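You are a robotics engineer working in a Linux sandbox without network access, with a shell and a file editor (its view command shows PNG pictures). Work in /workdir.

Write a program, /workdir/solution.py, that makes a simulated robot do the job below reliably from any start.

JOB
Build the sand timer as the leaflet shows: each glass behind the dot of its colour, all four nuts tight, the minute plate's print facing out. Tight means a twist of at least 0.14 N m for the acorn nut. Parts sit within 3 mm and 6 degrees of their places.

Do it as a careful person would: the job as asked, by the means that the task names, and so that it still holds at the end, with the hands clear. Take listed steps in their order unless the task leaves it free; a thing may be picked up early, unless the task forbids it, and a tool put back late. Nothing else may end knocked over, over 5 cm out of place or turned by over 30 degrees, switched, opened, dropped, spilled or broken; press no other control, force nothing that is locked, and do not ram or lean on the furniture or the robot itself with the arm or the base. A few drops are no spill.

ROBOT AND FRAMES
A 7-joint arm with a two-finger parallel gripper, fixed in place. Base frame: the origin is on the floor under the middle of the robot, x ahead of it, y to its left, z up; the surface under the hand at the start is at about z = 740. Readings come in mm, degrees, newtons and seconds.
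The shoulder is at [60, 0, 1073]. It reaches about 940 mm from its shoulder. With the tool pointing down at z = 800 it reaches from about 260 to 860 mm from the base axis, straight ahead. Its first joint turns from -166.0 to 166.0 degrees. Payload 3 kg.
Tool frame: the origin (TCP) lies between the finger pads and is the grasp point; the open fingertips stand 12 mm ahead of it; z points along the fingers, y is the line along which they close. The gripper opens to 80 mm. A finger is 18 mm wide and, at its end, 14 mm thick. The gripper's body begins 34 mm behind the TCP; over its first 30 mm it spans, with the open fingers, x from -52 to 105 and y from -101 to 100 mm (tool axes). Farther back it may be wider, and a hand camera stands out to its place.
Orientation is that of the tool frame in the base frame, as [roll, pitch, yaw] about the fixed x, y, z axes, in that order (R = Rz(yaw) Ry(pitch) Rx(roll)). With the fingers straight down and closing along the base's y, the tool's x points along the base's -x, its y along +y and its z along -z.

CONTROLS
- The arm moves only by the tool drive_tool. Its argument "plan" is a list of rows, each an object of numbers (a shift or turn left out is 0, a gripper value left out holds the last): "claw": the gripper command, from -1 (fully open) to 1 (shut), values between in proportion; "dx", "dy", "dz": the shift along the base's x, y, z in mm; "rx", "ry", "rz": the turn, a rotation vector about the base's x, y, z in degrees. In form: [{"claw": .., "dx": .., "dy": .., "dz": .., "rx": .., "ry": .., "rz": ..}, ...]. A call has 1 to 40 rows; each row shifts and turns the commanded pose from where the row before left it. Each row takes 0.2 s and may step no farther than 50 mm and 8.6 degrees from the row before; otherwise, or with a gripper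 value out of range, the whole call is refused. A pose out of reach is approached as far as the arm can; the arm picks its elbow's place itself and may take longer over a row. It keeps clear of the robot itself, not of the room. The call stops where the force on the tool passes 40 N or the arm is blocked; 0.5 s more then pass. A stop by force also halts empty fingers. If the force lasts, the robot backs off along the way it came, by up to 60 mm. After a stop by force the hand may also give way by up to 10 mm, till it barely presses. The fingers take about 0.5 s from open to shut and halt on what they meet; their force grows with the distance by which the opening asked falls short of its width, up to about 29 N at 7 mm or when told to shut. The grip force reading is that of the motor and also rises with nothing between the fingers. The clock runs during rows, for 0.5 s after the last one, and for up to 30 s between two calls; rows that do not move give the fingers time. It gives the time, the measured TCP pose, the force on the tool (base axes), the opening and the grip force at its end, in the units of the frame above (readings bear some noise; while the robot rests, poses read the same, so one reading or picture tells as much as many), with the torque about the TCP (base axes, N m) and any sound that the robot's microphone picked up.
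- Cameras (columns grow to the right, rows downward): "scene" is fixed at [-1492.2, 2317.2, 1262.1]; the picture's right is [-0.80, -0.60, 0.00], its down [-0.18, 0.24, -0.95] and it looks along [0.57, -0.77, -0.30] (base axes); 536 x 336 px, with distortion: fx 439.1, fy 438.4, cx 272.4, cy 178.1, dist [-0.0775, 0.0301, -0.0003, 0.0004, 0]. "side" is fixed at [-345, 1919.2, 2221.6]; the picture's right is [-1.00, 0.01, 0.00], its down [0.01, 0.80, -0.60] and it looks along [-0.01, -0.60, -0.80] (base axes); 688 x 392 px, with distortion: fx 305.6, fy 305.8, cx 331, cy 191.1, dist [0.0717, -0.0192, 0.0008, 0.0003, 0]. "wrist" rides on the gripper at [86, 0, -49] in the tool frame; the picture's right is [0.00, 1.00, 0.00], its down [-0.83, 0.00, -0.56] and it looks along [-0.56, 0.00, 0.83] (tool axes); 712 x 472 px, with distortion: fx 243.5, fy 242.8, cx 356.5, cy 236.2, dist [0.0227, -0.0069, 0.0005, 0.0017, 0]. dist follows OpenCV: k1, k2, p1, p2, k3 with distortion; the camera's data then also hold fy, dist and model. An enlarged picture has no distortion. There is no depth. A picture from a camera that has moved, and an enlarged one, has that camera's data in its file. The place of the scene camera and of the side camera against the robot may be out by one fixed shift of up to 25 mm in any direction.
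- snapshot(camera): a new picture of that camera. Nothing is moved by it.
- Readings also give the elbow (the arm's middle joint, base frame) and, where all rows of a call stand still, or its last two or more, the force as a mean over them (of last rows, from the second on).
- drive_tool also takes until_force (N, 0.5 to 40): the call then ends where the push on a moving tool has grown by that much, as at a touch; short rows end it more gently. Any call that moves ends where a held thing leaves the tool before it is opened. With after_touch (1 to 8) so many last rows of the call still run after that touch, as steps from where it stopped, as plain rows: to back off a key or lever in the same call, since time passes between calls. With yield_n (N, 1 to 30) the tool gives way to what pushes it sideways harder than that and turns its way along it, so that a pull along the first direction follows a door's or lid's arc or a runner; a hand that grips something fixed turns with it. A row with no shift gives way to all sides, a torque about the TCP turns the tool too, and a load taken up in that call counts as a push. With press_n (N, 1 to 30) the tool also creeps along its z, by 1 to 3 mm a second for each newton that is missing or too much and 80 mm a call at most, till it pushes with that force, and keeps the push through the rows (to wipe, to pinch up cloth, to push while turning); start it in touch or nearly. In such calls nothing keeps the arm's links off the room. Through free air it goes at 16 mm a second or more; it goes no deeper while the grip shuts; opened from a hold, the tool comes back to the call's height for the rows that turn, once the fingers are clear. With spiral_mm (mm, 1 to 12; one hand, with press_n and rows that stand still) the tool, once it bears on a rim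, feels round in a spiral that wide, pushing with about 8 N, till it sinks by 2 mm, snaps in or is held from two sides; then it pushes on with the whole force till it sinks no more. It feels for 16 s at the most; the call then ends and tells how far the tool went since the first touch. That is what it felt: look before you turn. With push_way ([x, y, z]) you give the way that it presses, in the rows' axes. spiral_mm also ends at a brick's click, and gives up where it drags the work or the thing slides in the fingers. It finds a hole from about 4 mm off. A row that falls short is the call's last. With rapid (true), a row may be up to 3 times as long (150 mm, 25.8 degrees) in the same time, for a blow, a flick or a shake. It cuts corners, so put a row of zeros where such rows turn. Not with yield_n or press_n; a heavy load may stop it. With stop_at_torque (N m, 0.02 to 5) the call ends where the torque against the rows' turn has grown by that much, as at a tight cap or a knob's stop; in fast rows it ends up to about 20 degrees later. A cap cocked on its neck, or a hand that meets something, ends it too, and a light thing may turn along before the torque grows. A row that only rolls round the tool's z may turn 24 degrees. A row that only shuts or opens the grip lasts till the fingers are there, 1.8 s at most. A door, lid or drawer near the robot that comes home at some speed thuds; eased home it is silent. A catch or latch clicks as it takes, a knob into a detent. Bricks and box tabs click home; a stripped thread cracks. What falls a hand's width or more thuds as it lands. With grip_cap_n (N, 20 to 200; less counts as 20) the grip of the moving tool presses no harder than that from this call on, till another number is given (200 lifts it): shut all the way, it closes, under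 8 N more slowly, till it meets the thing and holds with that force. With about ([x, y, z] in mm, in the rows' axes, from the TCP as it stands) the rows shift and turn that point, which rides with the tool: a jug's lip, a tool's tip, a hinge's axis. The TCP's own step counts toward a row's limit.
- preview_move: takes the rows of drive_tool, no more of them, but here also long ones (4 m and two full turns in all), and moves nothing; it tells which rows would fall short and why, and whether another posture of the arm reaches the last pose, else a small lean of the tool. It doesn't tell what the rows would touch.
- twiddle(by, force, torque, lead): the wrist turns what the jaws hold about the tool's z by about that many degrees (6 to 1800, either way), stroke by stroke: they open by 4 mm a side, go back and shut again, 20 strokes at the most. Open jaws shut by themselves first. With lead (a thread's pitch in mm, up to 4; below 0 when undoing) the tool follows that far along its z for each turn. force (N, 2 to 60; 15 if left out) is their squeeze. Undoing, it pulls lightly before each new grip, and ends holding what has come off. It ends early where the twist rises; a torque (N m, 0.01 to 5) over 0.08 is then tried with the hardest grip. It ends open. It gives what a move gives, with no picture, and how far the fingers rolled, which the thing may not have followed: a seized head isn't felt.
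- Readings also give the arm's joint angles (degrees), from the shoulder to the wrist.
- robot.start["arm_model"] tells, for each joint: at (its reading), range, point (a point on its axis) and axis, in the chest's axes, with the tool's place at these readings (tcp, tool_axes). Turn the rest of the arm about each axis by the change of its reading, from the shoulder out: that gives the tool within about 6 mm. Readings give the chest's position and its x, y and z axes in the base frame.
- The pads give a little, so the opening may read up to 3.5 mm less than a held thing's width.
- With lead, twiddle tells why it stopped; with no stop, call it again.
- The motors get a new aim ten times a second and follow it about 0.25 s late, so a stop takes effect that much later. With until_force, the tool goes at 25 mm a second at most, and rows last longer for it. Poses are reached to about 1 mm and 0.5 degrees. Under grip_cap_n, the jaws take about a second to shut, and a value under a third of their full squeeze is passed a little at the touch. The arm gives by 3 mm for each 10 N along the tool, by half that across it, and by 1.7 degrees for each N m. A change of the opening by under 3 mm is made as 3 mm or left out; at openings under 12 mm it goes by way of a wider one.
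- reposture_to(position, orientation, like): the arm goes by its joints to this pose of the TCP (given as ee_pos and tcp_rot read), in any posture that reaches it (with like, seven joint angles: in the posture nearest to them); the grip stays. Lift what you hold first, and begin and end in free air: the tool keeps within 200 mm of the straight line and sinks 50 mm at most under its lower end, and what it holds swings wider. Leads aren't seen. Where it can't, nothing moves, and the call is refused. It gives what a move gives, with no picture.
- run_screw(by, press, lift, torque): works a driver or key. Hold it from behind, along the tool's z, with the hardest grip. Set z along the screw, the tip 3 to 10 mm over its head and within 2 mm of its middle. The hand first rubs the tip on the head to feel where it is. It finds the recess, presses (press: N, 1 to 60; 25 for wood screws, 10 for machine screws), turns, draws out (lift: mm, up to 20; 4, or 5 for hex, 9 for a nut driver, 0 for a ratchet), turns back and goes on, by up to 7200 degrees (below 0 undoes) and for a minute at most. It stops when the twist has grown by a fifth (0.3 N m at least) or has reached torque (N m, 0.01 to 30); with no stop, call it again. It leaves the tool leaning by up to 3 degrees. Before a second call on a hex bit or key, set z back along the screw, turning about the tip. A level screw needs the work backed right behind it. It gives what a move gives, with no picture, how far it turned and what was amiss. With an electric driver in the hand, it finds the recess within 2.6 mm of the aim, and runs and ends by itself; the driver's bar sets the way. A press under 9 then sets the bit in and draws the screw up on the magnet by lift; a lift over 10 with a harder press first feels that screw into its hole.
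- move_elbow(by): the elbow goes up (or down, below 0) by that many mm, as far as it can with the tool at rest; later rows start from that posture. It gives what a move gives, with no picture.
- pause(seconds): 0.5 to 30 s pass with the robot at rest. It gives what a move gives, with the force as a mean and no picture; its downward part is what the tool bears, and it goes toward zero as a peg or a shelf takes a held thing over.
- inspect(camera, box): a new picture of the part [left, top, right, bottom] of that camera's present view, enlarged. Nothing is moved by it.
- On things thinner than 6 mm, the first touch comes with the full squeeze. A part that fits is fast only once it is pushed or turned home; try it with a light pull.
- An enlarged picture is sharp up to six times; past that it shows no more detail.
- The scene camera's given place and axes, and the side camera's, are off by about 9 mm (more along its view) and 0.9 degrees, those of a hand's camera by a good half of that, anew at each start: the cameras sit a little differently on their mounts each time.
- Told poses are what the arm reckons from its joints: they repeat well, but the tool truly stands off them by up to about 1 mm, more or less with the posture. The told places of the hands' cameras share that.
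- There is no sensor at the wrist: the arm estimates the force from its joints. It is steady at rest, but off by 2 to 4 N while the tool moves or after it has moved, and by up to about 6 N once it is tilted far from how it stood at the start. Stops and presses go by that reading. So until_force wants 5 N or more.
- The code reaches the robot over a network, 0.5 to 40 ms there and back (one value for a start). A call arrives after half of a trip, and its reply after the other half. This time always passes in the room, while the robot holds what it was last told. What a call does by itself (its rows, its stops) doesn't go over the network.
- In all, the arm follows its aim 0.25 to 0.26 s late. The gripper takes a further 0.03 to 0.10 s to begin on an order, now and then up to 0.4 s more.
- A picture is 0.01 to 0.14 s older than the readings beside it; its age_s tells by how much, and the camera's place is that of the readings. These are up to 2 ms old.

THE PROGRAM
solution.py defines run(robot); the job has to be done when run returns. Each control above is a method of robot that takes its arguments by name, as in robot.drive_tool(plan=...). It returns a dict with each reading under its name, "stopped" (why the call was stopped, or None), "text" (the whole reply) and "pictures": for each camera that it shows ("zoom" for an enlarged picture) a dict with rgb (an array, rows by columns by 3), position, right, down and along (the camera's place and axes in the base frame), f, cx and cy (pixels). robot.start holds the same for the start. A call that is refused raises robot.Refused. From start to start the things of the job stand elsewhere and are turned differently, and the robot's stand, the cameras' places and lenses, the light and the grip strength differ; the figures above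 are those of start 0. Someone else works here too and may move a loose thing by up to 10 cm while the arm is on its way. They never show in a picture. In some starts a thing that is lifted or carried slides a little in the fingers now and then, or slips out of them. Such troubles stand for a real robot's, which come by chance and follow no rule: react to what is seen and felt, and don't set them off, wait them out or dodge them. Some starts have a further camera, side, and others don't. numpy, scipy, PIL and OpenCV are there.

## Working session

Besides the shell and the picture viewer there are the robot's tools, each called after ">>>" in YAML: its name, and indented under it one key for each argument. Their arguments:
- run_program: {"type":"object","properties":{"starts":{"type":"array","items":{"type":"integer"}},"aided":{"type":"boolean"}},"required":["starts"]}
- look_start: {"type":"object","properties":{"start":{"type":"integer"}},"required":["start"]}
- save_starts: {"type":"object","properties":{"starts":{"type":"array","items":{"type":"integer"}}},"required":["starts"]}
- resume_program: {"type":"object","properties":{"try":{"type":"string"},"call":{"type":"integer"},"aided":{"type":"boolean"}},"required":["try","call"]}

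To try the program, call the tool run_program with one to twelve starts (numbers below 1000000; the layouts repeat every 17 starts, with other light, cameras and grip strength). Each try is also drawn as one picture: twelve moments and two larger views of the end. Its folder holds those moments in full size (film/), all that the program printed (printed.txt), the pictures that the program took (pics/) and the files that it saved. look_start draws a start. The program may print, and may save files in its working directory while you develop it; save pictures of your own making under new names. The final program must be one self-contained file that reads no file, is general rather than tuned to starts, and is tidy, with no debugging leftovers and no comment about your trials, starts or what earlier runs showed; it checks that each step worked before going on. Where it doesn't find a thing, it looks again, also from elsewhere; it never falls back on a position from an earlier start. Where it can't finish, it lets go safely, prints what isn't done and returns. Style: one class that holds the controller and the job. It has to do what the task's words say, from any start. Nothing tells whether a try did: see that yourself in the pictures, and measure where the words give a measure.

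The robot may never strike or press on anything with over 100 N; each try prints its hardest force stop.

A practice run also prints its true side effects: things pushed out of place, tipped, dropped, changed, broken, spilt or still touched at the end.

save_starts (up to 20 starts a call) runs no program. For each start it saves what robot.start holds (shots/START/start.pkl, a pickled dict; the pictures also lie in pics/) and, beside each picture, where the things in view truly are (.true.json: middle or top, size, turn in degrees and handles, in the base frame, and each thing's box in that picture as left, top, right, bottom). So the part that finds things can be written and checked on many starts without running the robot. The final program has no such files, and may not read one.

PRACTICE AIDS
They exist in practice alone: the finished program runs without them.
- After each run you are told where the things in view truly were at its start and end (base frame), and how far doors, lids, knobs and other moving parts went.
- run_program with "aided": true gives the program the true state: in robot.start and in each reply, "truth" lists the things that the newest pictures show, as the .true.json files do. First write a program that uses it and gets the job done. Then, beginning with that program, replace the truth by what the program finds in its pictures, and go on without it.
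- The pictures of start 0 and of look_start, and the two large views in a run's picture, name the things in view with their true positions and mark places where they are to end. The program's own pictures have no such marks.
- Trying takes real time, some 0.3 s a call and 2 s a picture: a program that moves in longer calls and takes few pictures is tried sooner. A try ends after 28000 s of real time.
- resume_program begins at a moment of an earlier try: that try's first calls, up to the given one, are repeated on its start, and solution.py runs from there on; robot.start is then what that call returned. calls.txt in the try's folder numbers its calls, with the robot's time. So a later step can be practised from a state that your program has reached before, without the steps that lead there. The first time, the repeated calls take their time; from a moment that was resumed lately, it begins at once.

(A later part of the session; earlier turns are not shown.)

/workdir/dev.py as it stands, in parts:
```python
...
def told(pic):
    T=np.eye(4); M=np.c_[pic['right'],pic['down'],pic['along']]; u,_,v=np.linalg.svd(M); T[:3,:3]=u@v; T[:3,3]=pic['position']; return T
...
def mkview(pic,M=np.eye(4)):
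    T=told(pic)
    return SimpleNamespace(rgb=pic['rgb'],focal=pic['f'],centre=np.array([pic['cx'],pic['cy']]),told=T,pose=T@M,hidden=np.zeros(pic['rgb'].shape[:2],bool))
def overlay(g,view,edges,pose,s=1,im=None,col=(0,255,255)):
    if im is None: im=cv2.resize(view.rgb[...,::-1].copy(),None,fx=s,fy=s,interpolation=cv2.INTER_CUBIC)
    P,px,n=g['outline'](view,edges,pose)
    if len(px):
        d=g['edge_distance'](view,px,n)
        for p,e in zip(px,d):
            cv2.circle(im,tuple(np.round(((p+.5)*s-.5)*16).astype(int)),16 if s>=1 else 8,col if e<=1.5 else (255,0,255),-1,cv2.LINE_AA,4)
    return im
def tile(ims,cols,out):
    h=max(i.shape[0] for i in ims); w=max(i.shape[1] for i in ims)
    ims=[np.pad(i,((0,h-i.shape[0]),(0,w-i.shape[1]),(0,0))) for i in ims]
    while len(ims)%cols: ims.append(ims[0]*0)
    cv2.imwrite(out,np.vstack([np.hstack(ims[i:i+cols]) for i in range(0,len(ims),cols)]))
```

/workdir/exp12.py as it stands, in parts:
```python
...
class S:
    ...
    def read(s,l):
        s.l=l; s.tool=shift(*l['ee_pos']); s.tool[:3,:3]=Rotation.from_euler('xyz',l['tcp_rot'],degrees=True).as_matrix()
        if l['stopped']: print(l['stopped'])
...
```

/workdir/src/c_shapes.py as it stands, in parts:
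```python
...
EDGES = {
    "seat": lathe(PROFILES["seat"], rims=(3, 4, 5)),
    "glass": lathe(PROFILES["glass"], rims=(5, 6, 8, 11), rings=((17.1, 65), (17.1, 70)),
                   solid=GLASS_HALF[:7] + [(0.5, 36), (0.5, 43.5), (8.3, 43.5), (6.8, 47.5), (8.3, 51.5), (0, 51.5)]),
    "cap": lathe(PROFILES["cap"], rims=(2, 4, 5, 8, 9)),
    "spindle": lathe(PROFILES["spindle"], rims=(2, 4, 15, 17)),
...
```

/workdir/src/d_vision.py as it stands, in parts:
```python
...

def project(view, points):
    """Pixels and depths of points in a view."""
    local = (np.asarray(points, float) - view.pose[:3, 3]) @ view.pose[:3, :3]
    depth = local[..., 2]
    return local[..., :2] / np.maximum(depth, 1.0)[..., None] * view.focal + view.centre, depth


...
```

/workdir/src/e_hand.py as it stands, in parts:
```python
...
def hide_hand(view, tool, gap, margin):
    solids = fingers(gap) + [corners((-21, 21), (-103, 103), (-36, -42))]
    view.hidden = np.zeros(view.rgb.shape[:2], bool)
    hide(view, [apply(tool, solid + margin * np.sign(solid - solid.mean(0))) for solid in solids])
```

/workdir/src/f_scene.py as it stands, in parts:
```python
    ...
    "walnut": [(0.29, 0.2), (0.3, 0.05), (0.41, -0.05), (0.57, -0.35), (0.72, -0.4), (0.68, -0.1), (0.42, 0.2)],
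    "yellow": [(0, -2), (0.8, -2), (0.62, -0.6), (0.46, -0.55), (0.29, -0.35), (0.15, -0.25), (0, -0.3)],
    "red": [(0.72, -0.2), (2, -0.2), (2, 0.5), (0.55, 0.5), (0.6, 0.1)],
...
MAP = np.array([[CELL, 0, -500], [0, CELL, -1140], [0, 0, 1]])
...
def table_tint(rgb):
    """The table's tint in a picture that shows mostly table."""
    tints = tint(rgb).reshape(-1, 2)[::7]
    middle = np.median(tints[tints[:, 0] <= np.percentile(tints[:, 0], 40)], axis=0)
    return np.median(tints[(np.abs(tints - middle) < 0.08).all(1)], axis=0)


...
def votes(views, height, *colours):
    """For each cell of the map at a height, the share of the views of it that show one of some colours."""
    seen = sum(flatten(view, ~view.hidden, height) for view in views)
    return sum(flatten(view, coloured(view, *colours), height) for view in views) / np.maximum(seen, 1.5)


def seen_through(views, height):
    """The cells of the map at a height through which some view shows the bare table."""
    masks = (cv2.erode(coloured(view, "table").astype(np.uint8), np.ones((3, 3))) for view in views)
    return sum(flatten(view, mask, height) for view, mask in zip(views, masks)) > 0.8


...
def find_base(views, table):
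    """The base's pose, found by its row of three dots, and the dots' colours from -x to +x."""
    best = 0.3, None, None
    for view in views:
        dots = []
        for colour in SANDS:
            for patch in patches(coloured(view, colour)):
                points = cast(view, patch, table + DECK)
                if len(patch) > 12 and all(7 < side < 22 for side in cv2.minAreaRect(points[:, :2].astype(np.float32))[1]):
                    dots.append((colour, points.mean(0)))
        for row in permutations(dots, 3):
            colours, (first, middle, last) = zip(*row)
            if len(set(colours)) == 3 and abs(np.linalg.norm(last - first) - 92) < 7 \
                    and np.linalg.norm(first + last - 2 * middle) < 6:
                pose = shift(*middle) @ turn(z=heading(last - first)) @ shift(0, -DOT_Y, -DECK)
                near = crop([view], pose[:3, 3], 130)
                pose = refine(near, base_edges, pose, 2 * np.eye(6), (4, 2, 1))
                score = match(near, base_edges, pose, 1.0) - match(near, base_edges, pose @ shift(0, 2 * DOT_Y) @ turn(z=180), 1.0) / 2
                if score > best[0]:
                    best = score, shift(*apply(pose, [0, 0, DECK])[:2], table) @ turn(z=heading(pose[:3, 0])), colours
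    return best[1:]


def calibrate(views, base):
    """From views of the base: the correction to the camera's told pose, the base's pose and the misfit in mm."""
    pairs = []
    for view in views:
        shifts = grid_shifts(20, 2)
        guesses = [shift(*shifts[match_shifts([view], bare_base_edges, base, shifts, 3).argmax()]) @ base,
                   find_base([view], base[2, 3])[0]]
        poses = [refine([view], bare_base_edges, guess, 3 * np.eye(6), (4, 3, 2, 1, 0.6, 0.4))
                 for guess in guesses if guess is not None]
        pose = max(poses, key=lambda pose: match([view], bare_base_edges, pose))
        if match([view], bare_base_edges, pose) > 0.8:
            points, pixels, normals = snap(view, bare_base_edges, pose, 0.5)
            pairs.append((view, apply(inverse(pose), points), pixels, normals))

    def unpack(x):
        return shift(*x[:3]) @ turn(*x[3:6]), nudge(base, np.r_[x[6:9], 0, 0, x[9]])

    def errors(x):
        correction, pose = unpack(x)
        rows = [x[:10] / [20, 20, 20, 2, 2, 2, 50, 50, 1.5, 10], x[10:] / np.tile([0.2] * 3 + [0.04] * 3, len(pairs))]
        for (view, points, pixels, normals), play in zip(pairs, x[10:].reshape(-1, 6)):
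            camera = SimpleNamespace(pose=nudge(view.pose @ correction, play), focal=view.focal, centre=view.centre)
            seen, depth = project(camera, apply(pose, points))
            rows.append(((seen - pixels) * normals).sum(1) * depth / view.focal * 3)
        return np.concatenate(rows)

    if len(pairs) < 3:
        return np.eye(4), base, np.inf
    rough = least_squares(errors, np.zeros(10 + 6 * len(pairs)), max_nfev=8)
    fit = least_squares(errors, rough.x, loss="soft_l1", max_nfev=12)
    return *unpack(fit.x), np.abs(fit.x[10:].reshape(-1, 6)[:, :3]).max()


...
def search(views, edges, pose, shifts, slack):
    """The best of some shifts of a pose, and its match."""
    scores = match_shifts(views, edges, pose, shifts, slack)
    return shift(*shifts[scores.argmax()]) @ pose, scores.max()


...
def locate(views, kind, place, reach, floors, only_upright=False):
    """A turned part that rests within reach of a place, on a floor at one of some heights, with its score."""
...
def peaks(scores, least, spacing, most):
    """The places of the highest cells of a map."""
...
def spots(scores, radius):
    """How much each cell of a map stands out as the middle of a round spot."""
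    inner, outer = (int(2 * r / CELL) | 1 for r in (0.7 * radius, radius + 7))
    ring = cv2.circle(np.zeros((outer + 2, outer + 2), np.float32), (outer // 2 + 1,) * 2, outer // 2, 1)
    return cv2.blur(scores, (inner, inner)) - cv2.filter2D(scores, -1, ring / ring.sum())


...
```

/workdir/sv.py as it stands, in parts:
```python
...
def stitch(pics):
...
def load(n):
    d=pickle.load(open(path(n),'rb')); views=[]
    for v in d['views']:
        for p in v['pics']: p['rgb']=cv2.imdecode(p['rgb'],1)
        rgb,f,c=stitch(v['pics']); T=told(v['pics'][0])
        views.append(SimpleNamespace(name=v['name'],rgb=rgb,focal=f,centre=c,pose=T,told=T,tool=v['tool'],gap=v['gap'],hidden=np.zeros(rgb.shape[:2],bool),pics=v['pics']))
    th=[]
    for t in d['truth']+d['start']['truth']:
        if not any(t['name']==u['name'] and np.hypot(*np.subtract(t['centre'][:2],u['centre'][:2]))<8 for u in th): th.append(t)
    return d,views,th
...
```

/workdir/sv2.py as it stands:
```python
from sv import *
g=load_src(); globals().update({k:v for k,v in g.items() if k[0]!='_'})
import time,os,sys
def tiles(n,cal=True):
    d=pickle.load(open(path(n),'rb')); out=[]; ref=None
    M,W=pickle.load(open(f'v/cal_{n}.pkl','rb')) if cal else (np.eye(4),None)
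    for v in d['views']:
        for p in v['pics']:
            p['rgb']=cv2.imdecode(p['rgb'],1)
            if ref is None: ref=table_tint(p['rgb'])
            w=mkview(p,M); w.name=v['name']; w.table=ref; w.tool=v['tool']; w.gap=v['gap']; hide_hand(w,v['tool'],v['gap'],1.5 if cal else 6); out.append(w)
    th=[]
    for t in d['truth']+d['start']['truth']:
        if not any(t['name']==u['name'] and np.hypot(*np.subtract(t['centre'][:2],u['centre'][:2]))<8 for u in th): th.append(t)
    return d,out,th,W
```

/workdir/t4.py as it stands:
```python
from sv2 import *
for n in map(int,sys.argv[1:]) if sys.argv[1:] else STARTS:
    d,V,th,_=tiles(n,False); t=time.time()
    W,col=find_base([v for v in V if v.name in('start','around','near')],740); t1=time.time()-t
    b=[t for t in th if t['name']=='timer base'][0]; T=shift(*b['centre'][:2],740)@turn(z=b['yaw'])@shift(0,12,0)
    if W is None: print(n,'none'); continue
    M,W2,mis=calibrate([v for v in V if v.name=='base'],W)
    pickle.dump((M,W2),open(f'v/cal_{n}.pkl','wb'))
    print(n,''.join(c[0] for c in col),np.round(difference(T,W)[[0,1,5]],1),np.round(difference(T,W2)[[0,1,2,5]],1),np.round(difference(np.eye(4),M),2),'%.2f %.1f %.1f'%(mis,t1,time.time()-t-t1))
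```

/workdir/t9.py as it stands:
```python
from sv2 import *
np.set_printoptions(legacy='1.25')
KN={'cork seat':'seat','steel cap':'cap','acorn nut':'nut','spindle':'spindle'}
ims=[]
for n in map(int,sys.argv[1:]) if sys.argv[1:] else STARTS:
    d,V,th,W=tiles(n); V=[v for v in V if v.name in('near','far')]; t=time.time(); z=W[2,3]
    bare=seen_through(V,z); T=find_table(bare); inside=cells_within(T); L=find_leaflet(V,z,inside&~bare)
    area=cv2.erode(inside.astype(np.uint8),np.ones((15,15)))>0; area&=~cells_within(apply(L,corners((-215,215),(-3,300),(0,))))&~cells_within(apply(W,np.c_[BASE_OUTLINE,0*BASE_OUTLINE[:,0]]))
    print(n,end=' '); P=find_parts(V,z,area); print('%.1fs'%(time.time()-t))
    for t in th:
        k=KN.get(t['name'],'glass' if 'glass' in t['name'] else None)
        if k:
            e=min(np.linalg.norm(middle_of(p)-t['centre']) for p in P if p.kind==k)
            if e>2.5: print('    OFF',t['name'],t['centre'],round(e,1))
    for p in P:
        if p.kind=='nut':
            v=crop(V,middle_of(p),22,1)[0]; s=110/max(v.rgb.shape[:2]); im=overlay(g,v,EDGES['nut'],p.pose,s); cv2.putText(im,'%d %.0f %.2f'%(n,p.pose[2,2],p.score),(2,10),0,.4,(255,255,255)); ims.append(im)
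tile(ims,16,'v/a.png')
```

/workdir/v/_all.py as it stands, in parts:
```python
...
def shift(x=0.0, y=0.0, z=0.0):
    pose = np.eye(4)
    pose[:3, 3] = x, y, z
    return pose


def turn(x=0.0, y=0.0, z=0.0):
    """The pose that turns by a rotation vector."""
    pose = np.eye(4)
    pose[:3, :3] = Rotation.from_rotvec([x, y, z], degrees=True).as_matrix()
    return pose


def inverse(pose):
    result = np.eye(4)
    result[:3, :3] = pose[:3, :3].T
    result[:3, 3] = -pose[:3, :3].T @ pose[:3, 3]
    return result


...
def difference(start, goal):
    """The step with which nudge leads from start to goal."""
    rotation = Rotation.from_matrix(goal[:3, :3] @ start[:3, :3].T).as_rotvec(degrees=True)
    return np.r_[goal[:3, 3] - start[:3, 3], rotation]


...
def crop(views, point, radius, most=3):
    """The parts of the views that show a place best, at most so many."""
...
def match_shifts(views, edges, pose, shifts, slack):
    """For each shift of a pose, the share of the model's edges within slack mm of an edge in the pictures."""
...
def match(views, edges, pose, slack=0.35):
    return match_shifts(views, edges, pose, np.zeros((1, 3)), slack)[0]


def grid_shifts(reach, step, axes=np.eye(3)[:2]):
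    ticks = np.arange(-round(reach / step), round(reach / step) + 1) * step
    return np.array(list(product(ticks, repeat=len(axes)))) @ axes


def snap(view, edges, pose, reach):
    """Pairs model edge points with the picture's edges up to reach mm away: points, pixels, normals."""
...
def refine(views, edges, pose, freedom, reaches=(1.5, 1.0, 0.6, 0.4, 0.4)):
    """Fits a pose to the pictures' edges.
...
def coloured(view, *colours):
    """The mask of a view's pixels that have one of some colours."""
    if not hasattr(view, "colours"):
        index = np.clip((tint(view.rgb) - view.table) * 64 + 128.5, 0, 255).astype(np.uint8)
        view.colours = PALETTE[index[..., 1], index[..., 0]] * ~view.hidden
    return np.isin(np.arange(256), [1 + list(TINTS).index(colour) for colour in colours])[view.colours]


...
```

View /workdir/v/a.png

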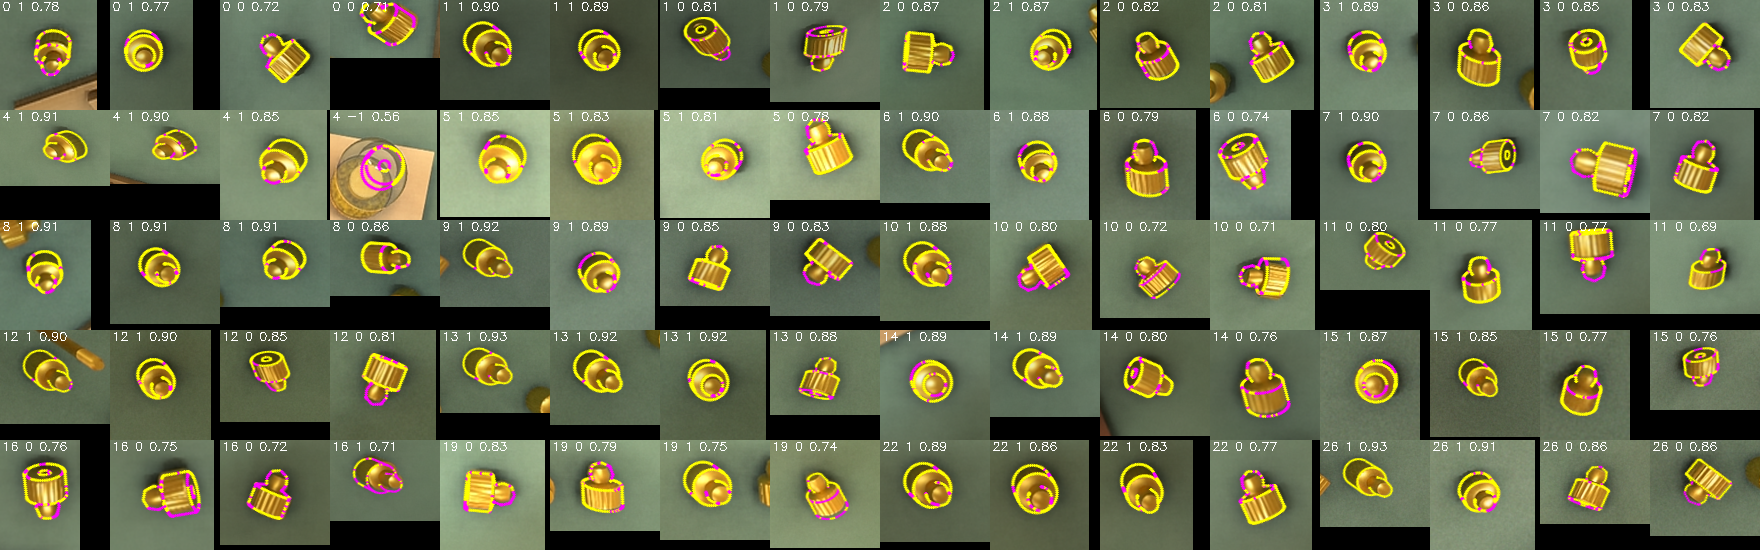

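```bash
cd /workdir; python - <<'E'
s=open('src/f_scene.py').read()
s=s.replace('''        pose = max(poses, key=lambda pose: match([view], bare_base_edges, pose))
        if match([view], bare_base_edges, pose) > 0.8:
            points, pixels, normals = snap(view, bare_base_edges, pose, 0.5)
''','''        pose = max(poses, key=lambda pose: match([view], bare_base_edges, pose))
        points, pixels, normals = snap(view, bare_base_edges, pose, 0.5)
        if match([view], bare_base_edges, pose) > 0.8 and len(points) > 250:
''')
s=s.replace('''        shifts = grid_shifts(20, 2)
        guesses = [shift(*shifts[match_shifts([view], bare_base_edges, base, shifts, 3).argmax()]) @ base,
                   find_base([view], base[2, 3])[0]]
''','''        guesses = search([view], bare_base_edges, base, grid_shifts(24, 2), 3)[0], find_base([view], base[2, 3])[0]
''')
s=s.replace("return *unpack(fit.x), np.abs(fit.x[10:].reshape(-1, 6)[:, :3]).max()","print(len(pairs),end=' ');return *unpack(fit.x), np.abs(fit.x[10:].reshape(-1, 6)[:, :3]).max()")
s=s.replace('''    "yellow": [(0, -2), (0.8, -2)''','''    "yellow": [(0, -2), (0.8, -2)''')
open('src/f_scene.py','w').write(s)
E
sed -i "s/calibrate(\[v for v in V if v.name=='base'\],W)/calibrate([v for v in V if v.name=='base']+crop([v for v in V if v.name in('near','far')],W[:3,3],140,6),W)/" t4.py; python t4.py; python t9.py | grep -v OFF; python t9.py 16 6 10 4 | grep OFF
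```

```text
9 0 byr [0.6 4.9 0.5] [ 1.  -0.2 -0.8  0.2] [-0.89  0.97  5.01 -0.11 -0.25  0.11] 0.69 0.4 1.9
10 1 byr [-7.2  1.  -0. ] [ 1.1 -0.1 -0.5  0.4] [ 0.52  3.7  -2.28 -0.79 -0.02  0.03] 0.44 0.3 2.2
9 2 byr [ 0.5 -0.1 -0.6] [-0.   1.2  0.2 -0.4] [ 0.03 -1.55  1.47  0.06 -0.03 -0.22] 0.35 0.3 1.7
9 3 byr [ 5.9 -4.9 -0.1] [ 0.2  0.3 -0.4 -0.2] [ 0.34 -4.61 -4.67  0.31  0.11  0.19] 0.66 0.4 2.2
8 4 byr [-4.4  3.5  0.2] [ 0.5  0.3 -1.2  0.1] [-2.19 -2.28  1.05 -0.2  -0.38 -0.35] 0.59 0.3 1.9
10 5 byr [-9.1  1.   0.1] [ 0.1 -0.  -1.4  0.1] [ 2.17  2.82  3.65 -0.59 -0.29 -0.01] 0.46 0.3 2.3
7 6 byr [ -4.7 -10.9   0.8] [ 0.3 -1.   0.6  0.2] [  6.25   0.5  -14.    -0.04   0.09   0.24] 0.65 0.2 1.9
10 7 byr [-3.   7.5  0.4] [ 0.  -0.2 -1.2  0.2] [-2.35 -1.6   1.85 -0.43 -0.71 -0.09] 0.36 0.2 2.4
9 8 byr [-1.3  8.1  0.6] [ 0.5 -0.3 -0.8  0.4] [-7.06 -1.14 -3.95  0.11 -0.02 -0.05] 0.67 0.4 2.2
10 9 byr [ 3.5 -1.   0.2] [ 0.5  0.4 -0.4  0.3] [-2.37 -0.19 -7.86 -0.24 -0.27 -0.08] 0.53 0.3 2.1
10 10 byr [ 6.4 -4.6  0.3] [-0.4 -0.8 -0.3  0.1] [  2.66  -0.24 -10.88   0.42   0.13   0.14] 0.88 0.2 2.2
6 11 byr [-0.4 -6.   0.4] [-0.2  0.1 -0.9  0.3] [ 5.5  -1.91 -5.67 -0.32 -0.07 -0.05] 0.37 0.9 2.1
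10 12 byr [-6.5 -6.5 -0.5] [ 0.1 -1.  -1.8 -0.6] [ 0.79 -0.27  8.99 -0.65  0.04  0.11] 0.76 0.5 3.2
13 none
9 14 byr [-1.3  0.9  1. ] [-0.1 -0.6 -0.   0.4] [ 0.21 -1.14 -2.19 -0.18 -0.44  0.49] 0.45 0.4 3.0
10 15 byr [-4.1  6.1  0. ] [ 0.8  0.2 -1.4 -0.1] [-0.82  3.14  4.17  0.35 -0.62 -0.17] 0.67 0.6 3.3
7 16 byr [0.2 4.2 0.3] [-0.5  1.5 -0.8  0.6] [-1.31 -5.03  3.52 -0.02  0.01 -0.41] 0.43 0.7 2.2
9 19 byr [-8.3 -3.3 -0.7] [ 0.3  0.5 -1.4 -0.5] [2.73 5.71 8.44 0.15 0.06 0.01] 0.35 0.3 2.8
10 22 byr [ 8.7 -8.3 -0.1] [ 0.3  0.5 -0.3  0.1] [ 8.77 -6.28 -0.44  0.38  0.01  0.06] 0.33 0.6 3.0
10 26 byr [-8.6 -0.1  0.8] [-0.2  0.  -1.3  0.3] [ 0.62  2.11  6.93 -0.05 -0.51 -0.38] 0.53 0.3 2.5
0 blue [0.79] yellow [0.83, 0.19, 0.12] red [0.79] sp 40 [0.89, 0.83, 0.82, 0.78, 0.32, 0.28] seat [0.96, 0.95, 0.94, 0.68, 0.48] cap [0.78, 0.75, 0.73] nut [0.93, 0.91, 0.86, 0.79, 0.56] 10.3s
1 blue [0.82] yellow [0.79, 0.14, 0.11] red [0.83] sp 40 [0.87, 0.83, 0.8, 0.75, 0.28, 0.23] seat [0.95, 0.94, 0.94, 0.68, 0.57] cap [0.75, 0.74, 0.71, 0.56, 0.45] nut [0.93, 0.9, 0.85, 0.84, 0.51] 10.5s
2 blue [0.81] yellow [0.79, 0.15, 0.1] red [0.86] sp 40 [0.87, 0.83, 0.82, 0.8, 0.29, 0.25] seat [0.94, 0.94, 0.93, 0.7, 0.56, 0.53] cap [0.75, 0.72, 0.72] nut [0.88, 0.86, 0.84, 0.84, 0.53] 11.0s
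3 blue [0.77] yellow [0.77, 0.12, 0.12] red [0.75] sp 40 [0.82, 0.81, 0.8, 0.77, 0.3, 0.29] seat [0.92, 0.92, 0.91, 0.64, 0.51, 0.51] cap [0.77, 0.75, 0.73] nut [0.89, 0.86, 0.86, 0.84, 0.51] 8.8s
4 blue [0.8] yellow [0.83, 0.16, 0.14] red [0.85] sp 40 [0.91, 0.9, 0.9, 0.86, 0.42, 0.41] seat [0.94, 0.94, 0.93, 0.73, 0.67, 0.63] cap [0.76, 0.74, 0.72, 0.53, 0.53, 0.47] nut [0.95, 0.95, 0.93, 0.56] 9.3s
5 blue [0.78] yellow [0.8, 0.09] red [0.76] sp 40 [0.84, 0.83, 0.83, 0.82, 0.32, 0.18] seat [0.95, 0.92, 0.91, 0.67, 0.48] cap [0.75, 0.74, 0.71] nut [0.94, 0.93, 0.92, 0.85, 0.59] 8.8s
6 blue [0.76] yellow [0.8, 0.13, 0.13] red [0.81] sp 40 [0.83, 0.77, 0.74, 0.69, 0.32, 0.24] seat [0.94, 0.94, 0.93, 0.59, 0.57, 0.49] cap [0.77, 0.74, 0.72] nut [0.91, 0.91, 0.86, 0.85, 0.54] 9.5s
7 blue [0.75, 0.43] yellow [0.82, 0.11, 0.09] red [0.78, 0.32] sp 40 [0.83, 0.82, 0.81, 0.81, 0.31, 0.17] seat [0.94, 0.94, 0.93, 0.54, 0.53, 0.51] cap [0.73, 0.71, 0.71, 0.51] nut [0.91, 0.88, 0.83, 0.82, 0.53] 10.2s
8 blue [0.8] yellow [0.76, 0.12, 0.12] red [0.85] sp 40 [0.81, 0.81, 0.81, 0.78, 0.36, 0.33] seat [0.93, 0.93, 0.89, 0.64, 0.58, 0.51] cap [0.75, 0.74, 0.72, 0.61] nut [0.92, 0.91, 0.91, 0.84, 0.51] 10.4s
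9 blue [0.78] yellow [0.74, 0.14, 0.11] red [0.81] sp 40 [0.8, 0.79, 0.77, 0.73, 0.35, 0.27] seat [0.93, 0.92, 0.91, 0.59, 0.59, 0.57] cap [0.74, 0.73, 0.7] nut [0.92, 0.89, 0.87, 0.83, 0.47] 8.8s
10 blue [0.8] yellow [0.77, 0.17, 0.14] red [0.85] sp 40 [0.87, 0.86, 0.85, 0.84, 0.29, 0.26] seat [0.94, 0.94, 0.94, 0.6, 0.59, 0.51] cap [0.77, 0.77, 0.7] nut [0.92, 0.86, 0.83, 0.79, 0.5] 10.4s
11 blue [0.77] yellow [0.74, 0.18, 0.13] red [0.79] sp 40 [0.79, 0.78, 0.77, 0.77, 0.31, 0.22] seat [0.93, 0.92, 0.87, 0.58, 0.57, 0.53] cap [0.79, 0.71, 0.7, 0.59] nut [0.86, 0.84, 0.83, 0.82, 0.55] 8.5s
12 blue [0.78] yellow [0.78, 0.14, 0.12] red [0.86] sp 40 [0.89, 0.85, 0.77, 0.74, 0.31, 0.3] seat [0.94, 0.92, 0.6, 0.55, 0.53, 0.5] cap [0.78, 0.74, 0.73] nut [0.94, 0.91, 0.86, 0.83, 0.51] 8.4s
13 blue [0.78] yellow [0.79, 0.11, 0.09] red [0.75] sp 40 [0.85, 0.82, 0.79, 0.77, 0.29, 0.25] seat [0.95, 0.94, 0.93, 0.63, 0.58, 0.57] cap [0.76, 0.76, 0.73, 0.48, 0.43] nut [0.93, 0.92, 0.92, 0.88, 0.52] 9.5s
14 blue [0.77] yellow [0.77, 0.15, 0.1] red [0.76] sp 40 [0.76, 0.76, 0.75, 0.7, 0.32, 0.2] seat [0.93, 0.92, 0.91, 0.59, 0.57, 0.56] cap [0.71, 0.7, 0.65] nut [0.91, 0.9, 0.87, 0.82, 0.48] 7.9s
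15 blue [0.76] yellow [0.77, 0.13, 0.11] red [0.76] sp 40 [0.83, 0.82, 0.81, 0.81, 0.24, 0.2] seat [0.92, 0.91, 0.9, 0.61, 0.58, 0.57] cap [0.77, 0.74, 0.73, 0.44] nut [0.9, 0.88, 0.81, 0.81, 0.49] 8.1s
16 blue [0.77] yellow [0.76, 0.15, 0.13] red [0.82] sp 40 [0.81, 0.8, 0.75, 0.72, 0.32, 0.24] seat [0.94, 0.93, 0.91, 0.57, 0.56] cap [0.77, 0.74, 0.71] nut [0.91, 0.84, 0.84, 0.84, 0.53] 8.1s
19 blue [0.79] yellow [0.8, 0.13, 0.12] red [0.86, 0.39] sp 40 [0.86, 0.83, 0.83, 0.83, 0.27, 0.25] seat [0.94, 0.94, 0.91, 0.69, 0.43, 0.36] cap [0.74, 0.73, 0.71] nut [0.89, 0.87, 0.86, 0.85, 0.54] 8.0s
22 blue [0.75] yellow [0.79, 0.1] red [0.8] sp 40 [0.85, 0.83, 0.82, 0.8, 0.3, 0.25] seat [0.95, 0.93, 0.91, 0.61, 0.6] cap [0.77, 0.76, 0.72] nut [0.92, 0.89, 0.89, 0.82, 0.56] 8.3s
26 blue [0.82] yellow [0.77, 0.12, 0.1] red [0.83] sp 40 [0.91, 0.82, 0.77, 0.77, 0.28, 0.25] seat [0.94, 0.94, 0.93, 0.69, 0.68, 0.6] cap [0.76, 0.74, 0.71] nut [0.93, 0.91, 0.88, 0.88, 0.52] 7.9s
    OFF cork seat [855.0, 368.0, 750.0] 3.6
    OFF cork seat [682.0, 479.0, 750.0] 3.8
    OFF spindle [759.0, -201.0, 796.0] 2.7
    OFF steel cap [659.0, 195.0, 753.0] 2.6
    OFF spindle [768.0, -299.0, 796.0] 2.6
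    OFF acorn nut [437.0, -117.0, 750.0] 2.6
    OFF spindle [728.0, -339.0, 796.0] 2.9
```

```bash
cd /workdir; cat > t10.py <<'E'
from sv2 import *
d,V,th,W=tiles(13); V=[v for v in V if v.name in('start','around','near')]
C=crop(V,W[:3,3],120,6); ims=[]
lut=np.array([(0,0,0),(0,90,0),(255,255,255),(180,220,220),(80,160,220),(40,40,110),(0,255,255),(0,0,255),(255,0,0)],np.uint8)
for c in C:
    coloured(c,'table'); s=300/max(c.rgb.shape); ims+=[cv2.resize(i,None,fx=s,fy=s,interpolation=cv2.INTER_NEAREST) for i in (c.rgb[...,::-1],lut[c.colours])]
d,V,th,W=tiles(12); V=[v for v in V if v.name in('near','far')]
for c in crop(V,np.array([500,428,750.]),40,6):
    coloured(c,'table'); s=300/max(c.rgb.shape); ims+=[cv2.resize(i,None,fx=s,fy=s,interpolation=cv2.INTER_NEAREST) for i in (c.rgb[...,::-1],lut[c.colours])]
tile(ims,6,'v/a.png')
E
python t10.py
```

```text
(no output)
```

View /workdir/v/a.png

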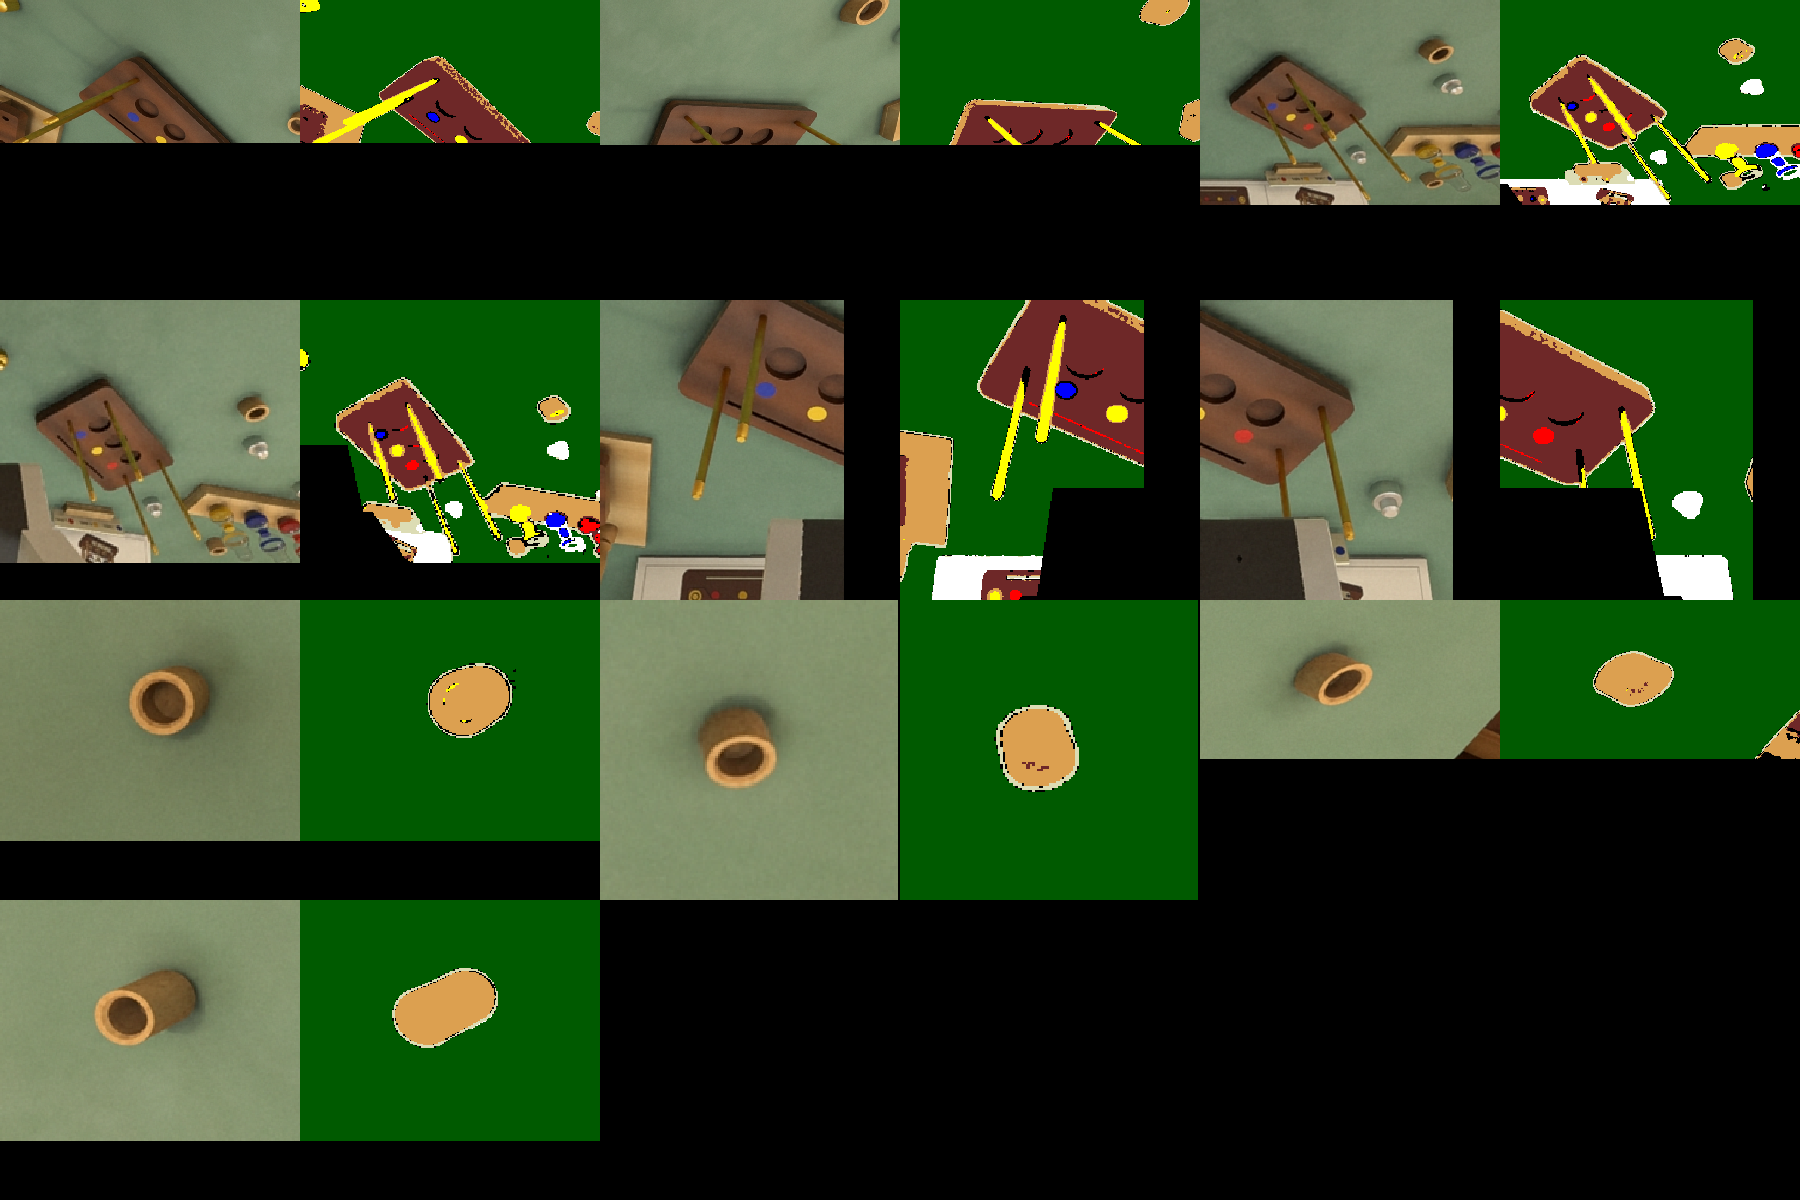

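```bash
cd /workdir; python - <<'E'
s=open('src/d_vision.py').read()
s=s.replace('''def project(''','''def stitch(pictures):
    """Joins enlarged pictures from one camera pose into one, of even exposure: its pixels, focal length and centre."""
    focal = max(picture["f"] for picture in pictures)
    spans = [(np.array([(0, 0), p["rgb"].shape[1::-1]]) - [p["cx"], p["cy"]]) * focal / p["f"] for p in pictures]
    low, high = np.min(spans, axis=(0, 1)), np.max(spans, axis=(0, 1))
    size = tuple(np.round(high - low).astype(int))
    whole = np.full(size[::-1] + (3,), np.nan, np.float32)
    for picture, span in zip(pictures, spans):
        warp = np.c_[np.eye(2) * focal / picture["f"], span[0] - low]
        piece = cv2.warpAffine(picture["rgb"].astype(np.float32), warp, size, borderValue=[np.nan] * 3)
        ratios = (whole / (piece + 0.01))[np.isfinite(whole + piece)]
        whole = np.where(np.isnan(whole), piece * (np.median(ratios) if len(ratios) else 1), whole)
    return whole * 255 / max(255, np.nanmax(whole)), focal, -low


def project(''',1)
open('src/d_vision.py','w').write(s)
s=open('src/e_hand.py').read()
s=s.replace("    view.hidden = np.zeros(view.rgb.shape[:2], bool)\n","")
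open('src/e_hand.py','w').write(s)
s=open('src/f_scene.py').read()
s=s.replace("len(patch) > 12 and all(7 < side","all(5 < side").replace("50, 50, 1.5, 10]","50, 50, 0.25, 10]")
open('src/f_scene.py','w').write(s)
s=open('sv2.py').read()
a=s.index("        for p in v['pics']:"); b=s.index("    th=[]")
s=s[:a]+'''        for p in v['pics']: p['rgb']=cv2.imdecode(p['rgb'],1)
        if ref is None: ref=table_tint(p['rgb'])
        rgb,f,c=stitch(v['pics']); T=told(p)
        w=SimpleNamespace(rgb=np.nan_to_num(rgb).round().astype(np.uint8),hidden=np.isnan(rgb[...,0]),focal=f,centre=c,told=T,pose=T@M,name=v['name'],table=ref,tool=v['tool'],gap=v['gap']); hide_hand(w,v['tool'],v['gap'],1.5 if cal else 6); out.append(w)
'''+s[b:]
open('sv2.py','w').write(s)
E
python t4.py; cat > t10.py <<'E'
from sv2 import *
d,V,th,W=tiles(12); V=[v for v in V if v.name in('near','far')]
S=spots(votes(V,752,'wood'),15)*~seen_through(V,752); print(peaks(S,.3,20,12))
c=((np.array([500,428])-MAP[:2,2])/3).astype(int); print(np.round(S[c[1]-3:c[1]+4,c[0]-3:c[0]+4],2)); print(locate(V,'seat',np.array([500.,428]),8,[740]))
E
python t10.py
```

```text
9 0 byr [0.6 4.9 0.5] [ 1.1 -0.2 -0.   0.2] [-0.89  1.03  4.21 -0.13 -0.25  0.11] 0.76 0.5 2.9
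10 1 byr [-5.4  2.3  0.3] [ 1.1 -0.1 -0.1  0.4] [ 0.59  3.7  -2.76 -0.8  -0.03  0.03] 0.46 0.7 4.1
10 2 byr [ 0.5 -0.1 -0.6] [ 0.   1.2 -0.  -0.4] [ 0.19 -1.82  1.62  0.04 -0.05 -0.21] 0.72 0.6 3.9
9 3 byr [ 8.1 -0.9 -0.2] [ 0.2  0.3 -0.  -0.2] [ 0.35 -4.52 -5.04  0.3   0.11  0.18] 0.70 0.9 3.3
8 4 byr [-0.7  4.5 -0. ] [ 0.4  0.2 -0.1  0.1] [-2.22 -2.08  0.1  -0.22 -0.38 -0.37] 0.84 0.5 2.9
10 5 byr [-8.5  0.   0.3] [-0.  -0.  -0.2  0. ] [ 2.25  3.1   2.55 -0.61 -0.3   0.01] 0.43 0.7 4.0
10 6 byr [ -4.7 -10.9   0.8] [ 0.5 -1.   0.   0.2] [  6.25   0.37 -13.52  -0.03   0.12   0.26] 0.39 0.7 3.9
10 7 byr [-4.8  5.6  0.6] [-0.1 -0.2 -0.1  0.2] [-2.31 -1.37  0.79 -0.45 -0.72 -0.08] 0.45 0.5 3.6
10 8 byr [3.8 6.7 0.3] [ 0.5 -0.3 -0.   0.4] [-7.09 -1.16 -4.64  0.09 -0.02 -0.04] 0.76 1.0 3.7
10 9 byr [3.3 4.6 0.3] [ 0.6  0.4 -0.   0.3] [-2.31 -0.31 -8.16 -0.26 -0.28 -0.06] 0.79 1.0 4.2
10 10 byr [ 4.2 -8.4 -0.1] [-0.3 -0.9 -0.   0. ] [  2.8   -0.35 -11.1    0.4    0.12   0.19] 0.89 0.7 3.9
6 11 byr [-0.4 -6.   0.4] [-0.2  0.1 -0.1  0.3] [ 5.53 -1.49 -6.43 -0.31 -0.08 -0.06] 0.34 1.2 2.1
10 12 byr [-8.8 -2.4 -0.5] [-0.1 -0.8 -0.1 -0.6] [ 0.73  0.19  7.45 -0.65  0.03  0.1 ] 1.00 0.6 3.3
10 13 byr [-4.1  0.4  0.3] [-0.4 -0.3 -0.1  0.3] [-3.48  1.11  6.46  0.35  0.07  0.03] 0.56 0.4 3.8
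10 14 byr [-1.3  0.9  1. ] [-0.1 -0.6 -0.1  0.4] [ 0.42 -1.33 -2.21 -0.2  -0.46  0.52] 0.53 0.5 3.5
10 15 byr [-4.2  5.2  0.3] [ 0.6  0.2 -0.1  0. ] [-0.98  3.35  2.88  0.31 -0.6  -0.25] 0.52 0.8 4.3
7 16 byr [1.7 2.5 0.2] [-0.6  1.5 -0.   0.6] [-1.29 -4.71  2.82 -0.02  0.   -0.42] 0.45 0.8 2.4
10 19 byr [-8.   2.1 -0.4] [ 0.2  0.4 -0.1 -0.5] [2.7  6.07 7.03 0.12 0.07 0.  ] 0.52 0.6 4.3
10 22 byr [ 8.1 -8.6  0.1] [ 0.3  0.5 -0.   0.1] [ 8.77 -6.24 -0.78  0.38  0.01  0.06] 0.64 0.9 4.2
10 26 byr [-6.9  3.   0.4] [-0.2 -0.1 -0.1  0.3] [ 0.57  2.33  5.77  0.   -0.5  -0.38] 0.81 0.7 3.9
[array([ 793., -471.]), array([670., 270.]), array([ 622., -486.]), array([727., 165.]), array([ 739., -123.]), array([502., 432.]), array([607.,  84.]), array([616., 285.]), array([ 895., -663.]), array([ 910., -492.]), array([ 901., -576.]), array([ 637., -432.])]
[[0.31 0.43 0.5  0.47 0.45 0.43 0.36]
 [0.33 0.46 0.51 0.5  0.45 0.44 0.39]
 [0.36 0.44 0.49 0.49 0.48 0.43 0.36]
 [0.34 0.42 0.48 0.52 0.5  0.43 0.37]
 [0.35 0.4  0.48 0.51 0.54 0.46 0.37]
 [0.35 0.41 0.49 0.52 0.54 0.49 0.4 ]
 [0.33 0.45 0.5  0.51 0.54 0.49 0.42]]
namespace(kind='seat', pose=array([[  1.        ,   0.        ,   0.        , 500.22122418],
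       [  0.        ,   1.        ,   0.        , 427.69182801],
       [  0.        ,   0.        ,   1.        , 740.        ],
       [  0.        ,   0.        ,   0.        ,   1.        ]]), score=np.float64(0.9102664965396681))
```

```bash
cd /workdir; python - <<'E'
import pickle,glob,collections
for f in sorted(glob.glob('runs/*/shots.pkl')):
    S=pickle.load(open(f,'rb')); S=S['shots'] if isinstance(S,dict) else S
    print(f,dict(collections.Counter(s['name'] for s in S)))
E
cat m5.py | head -40; cat m7.py | head -40
```

```text
runs/006_start0/shots.pkl {'fingerA': 1, 'fingerB': 1, 'base': 9, 'top': 3, 'spindle': 2, 'nut': 3, 'cap': 2, 'cork': 2, 'yellow': 2, 'plate': 1}
runs/007_start0/shots.pkl {'seat_grip': 1, 'seat_held': 1, 'seat_over': 2, 'base': 1, 'glass_grip': 1, 'glass_held': 1, 'glass_over': 1, 'glass_in': 1, 'cap_grip': 1, 'cap_held': 1, 'cap_over': 1, 'cap_in': 1, 'spindle_grip': 2, 'spindle_held': 2, 'spindle_over': 2, 'spindle_in': 2}
runs/009_start0/shots.pkl {'seat_grip': 1, 'seat_held': 1, 'seat_in': 1, 'glass_grip': 1, 'glass_held': 1, 'glass_in': 1, 'cap_grip': 1, 'cap_held': 1, 'cap_in': 1, 'spindle_grip': 3, 'spindle_held': 3}
runs/009_start17/shots.pkl {'lying_grip': 1, 'lying_held': 1, 'lay_in': 1, 'tilt_at': 1, 'tilt_grip': 1, 'tilt_held': 1, 'turned': 1, 'down': 1, 'released': 1, 'after': 1}
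runs/009_start34/shots.pkl {'glass_grip': 1, 'glass_held': 1, 'aside_in': 1, 'plate': 1, 'plate_grip': 1, 'plate_held': 2, 'over': 1, 'down': 1, 'released': 1, 'left': 1, 'push': 4, 'end': 1}
runs/009_start51/shots.pkl {'seat_grip': 1, 'seat_held': 1, 'spiral': 3, 'seat_in': 1, 'rods': 1, 'dragged': 1, 'lifted': 1, 'end': 1}
runs/010_start0/shots.pkl {'top_grip': 1, 'top_held': 1, 'top_wide': 1, 'top_over': 1, 'top_in': 1, 'nut_grip': 1, 'nut_held': 1, 'nut_over': 1, 'nut_on': 1, 'nut_tw': 4, 'done': 1}
runs/011_start0/shots.pkl {'nut_grip': 1, 'nut_held': 1, 'nut_tw': 1, 'done': 1}
from dev import *
g=load_src(); globals().update({k:v for k,v in g.items() if k[0]!='_'})
S=pickle.load(open('runs/006_start0/shots.pkl','rb'))['shots']
M,W=pickle.load(open('v/cal1.pkl','rb'))
by=lambda n:[mkview(s['pic'],M) for s in S if s['name']==n]
ims=[]
import time
for n,k,P in [('cork','seat',shift(575,134,740)),('cap','cap',shift(518,261,740)),('nut','nut',shift(562,-262,740)),('spindle','spindle',shift(748,-317,748)),('yellow','glass',shift(660,74,740)),('top','top',shift(470,-298,740)@turn(z=94))]:
    V=by(n)[-2:] if n!='yellow' else by(n)[:2]; t=time.time()
    P2=refine(V,EDGES[k],P,np.eye(6)*2)
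    print(n,np.round(difference(P,P2),2),[round(match([v],EDGES[k],P2),2) for v in V],[np.round(difference(P,refine([v],EDGES[k],P2,np.eye(6)[:3]*2))[:3],2) for v in V],time.time()-t)
    for v in V:
        im=overlay(g,v,EDGES[k],P2); px=outline(v,EDGES[k],P2)[1]; c=int(np.clip(px[:,0].mean(),178,712-178)); ims.append(im[:,c-178:c+178])
tile(ims,4,'v/a.png')
from dev import *
g=load_src(); globals().update({k:v for k,v in g.items() if k[0]!='_'})
S=pickle.load(open('runs/006_start0/shots.pkl','rb'))['shots']
M,W=pickle.load(open('v/cal1.pkl','rb'))
print([(i,s['name'],round(s['pic']['f'])) for i,s in enumerate(S)])
S7=pickle.load(open('runs/007_start0/shots.pkl','rb'))
V=[mkview(s['pic'],M) for s in S7 if s['name'] in('base','spindle_in','glass_in')]+[mkview(s['pic'],M) for s in S if s['name'] in ('lying','nut2','nutl')]
ims=[]
for (x,y) in [(673,-158),(595,-180),(562,-262),(575,-390)]:
    best=None
    for a in list(range(0,360,15))+[None]:
        P=shift(x,y,740) if a is None else shift(x,y,751)@turn(z=a)@turn(y=90)@shift(z=-11)
        sh=grid_shifts(30,2); sc=match_shifts(V,EDGES['nut'],P,sh,1.0); i=sc.argmax()
        if best is None or sc[i]>best[0]: best=(sc[i],a,shift(*sh[i])@P)
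    P=refine(V,EDGES['nut'],best[2],np.eye(6)*[2,2,1,3,3,5])
    print(best[:2],P[:3,3].round(1),P[:3,2].round(3),heading(P[:3,2]),match(V,EDGES['nut'],P))
for s in S:
    if 'plate' in s['name'] or 'ly' in s['name']: ims.append(s['pic']['rgb'][::-1,::-1,::-1])
tile(ims,2,'v/a.png')
```

```bash
cd /workdir; cat > t11.py <<'E'
from sv2 import *
M,W=pickle.load(open('v/cal1.pkl','rb'))
def L(f):
    S=pickle.load(open(f'runs/{f}/shots.pkl','rb')); return S['shots'] if isinstance(S,dict) else S
S=L('007_start0')+L('010_start0'); ims=[]
GR=dict(seat=23,glass=94,cap=15,spindle=94,nut=14)
FREE=np.eye(6)*[1,1,1,2,2,2]
for k in GR:
    s=[s for s in S if s['name']==k+'_held'][0]; v=mkview(s['pic'],M); hide_hand(v,s['T'],s['gap'],.3)
    P=s['T']@shift(z=GR[k])@turn(x=180); P2=refine([v],EDGES[k],P,FREE)
    print(k,np.round(difference(inverse(s['T'])@P,inverse(s['T'])@P2),2),round(match([v],EDGES[k],P2),2))
    ims.append(overlay(g,v,EDGES[k],P2,1.5)[:,200:-200])
S=L('006_start0')
v=[mkview(s['pic'],M) for s in S if s['name']=='cap']; P=refine(v,EDGES['cap'],shift(518,261,740),np.eye(6)[:2]); ims.append(overlay(g,v[1],EDGES['cap'],P,1.5)[:,200:-200])
tile(ims,3,'v/a.png')
E
python t11.py
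```

```text
seat [ 0.11 -0.13  0.16 -0.15 -0.32  0.01] 0.06
glass [ 0.49  0.52 -1.43 -0.11 -0.17  0.  ] 0.87
cap [ 0.17  0.39 -1.   -0.16  0.   -0.  ] 0.96
spindle [-0.11  0.15 -0.09  0.22  0.71  0.  ] 0.47
nut [-0.92  0.28 -0.97  0.12  0.02  0.  ] 0.87
```

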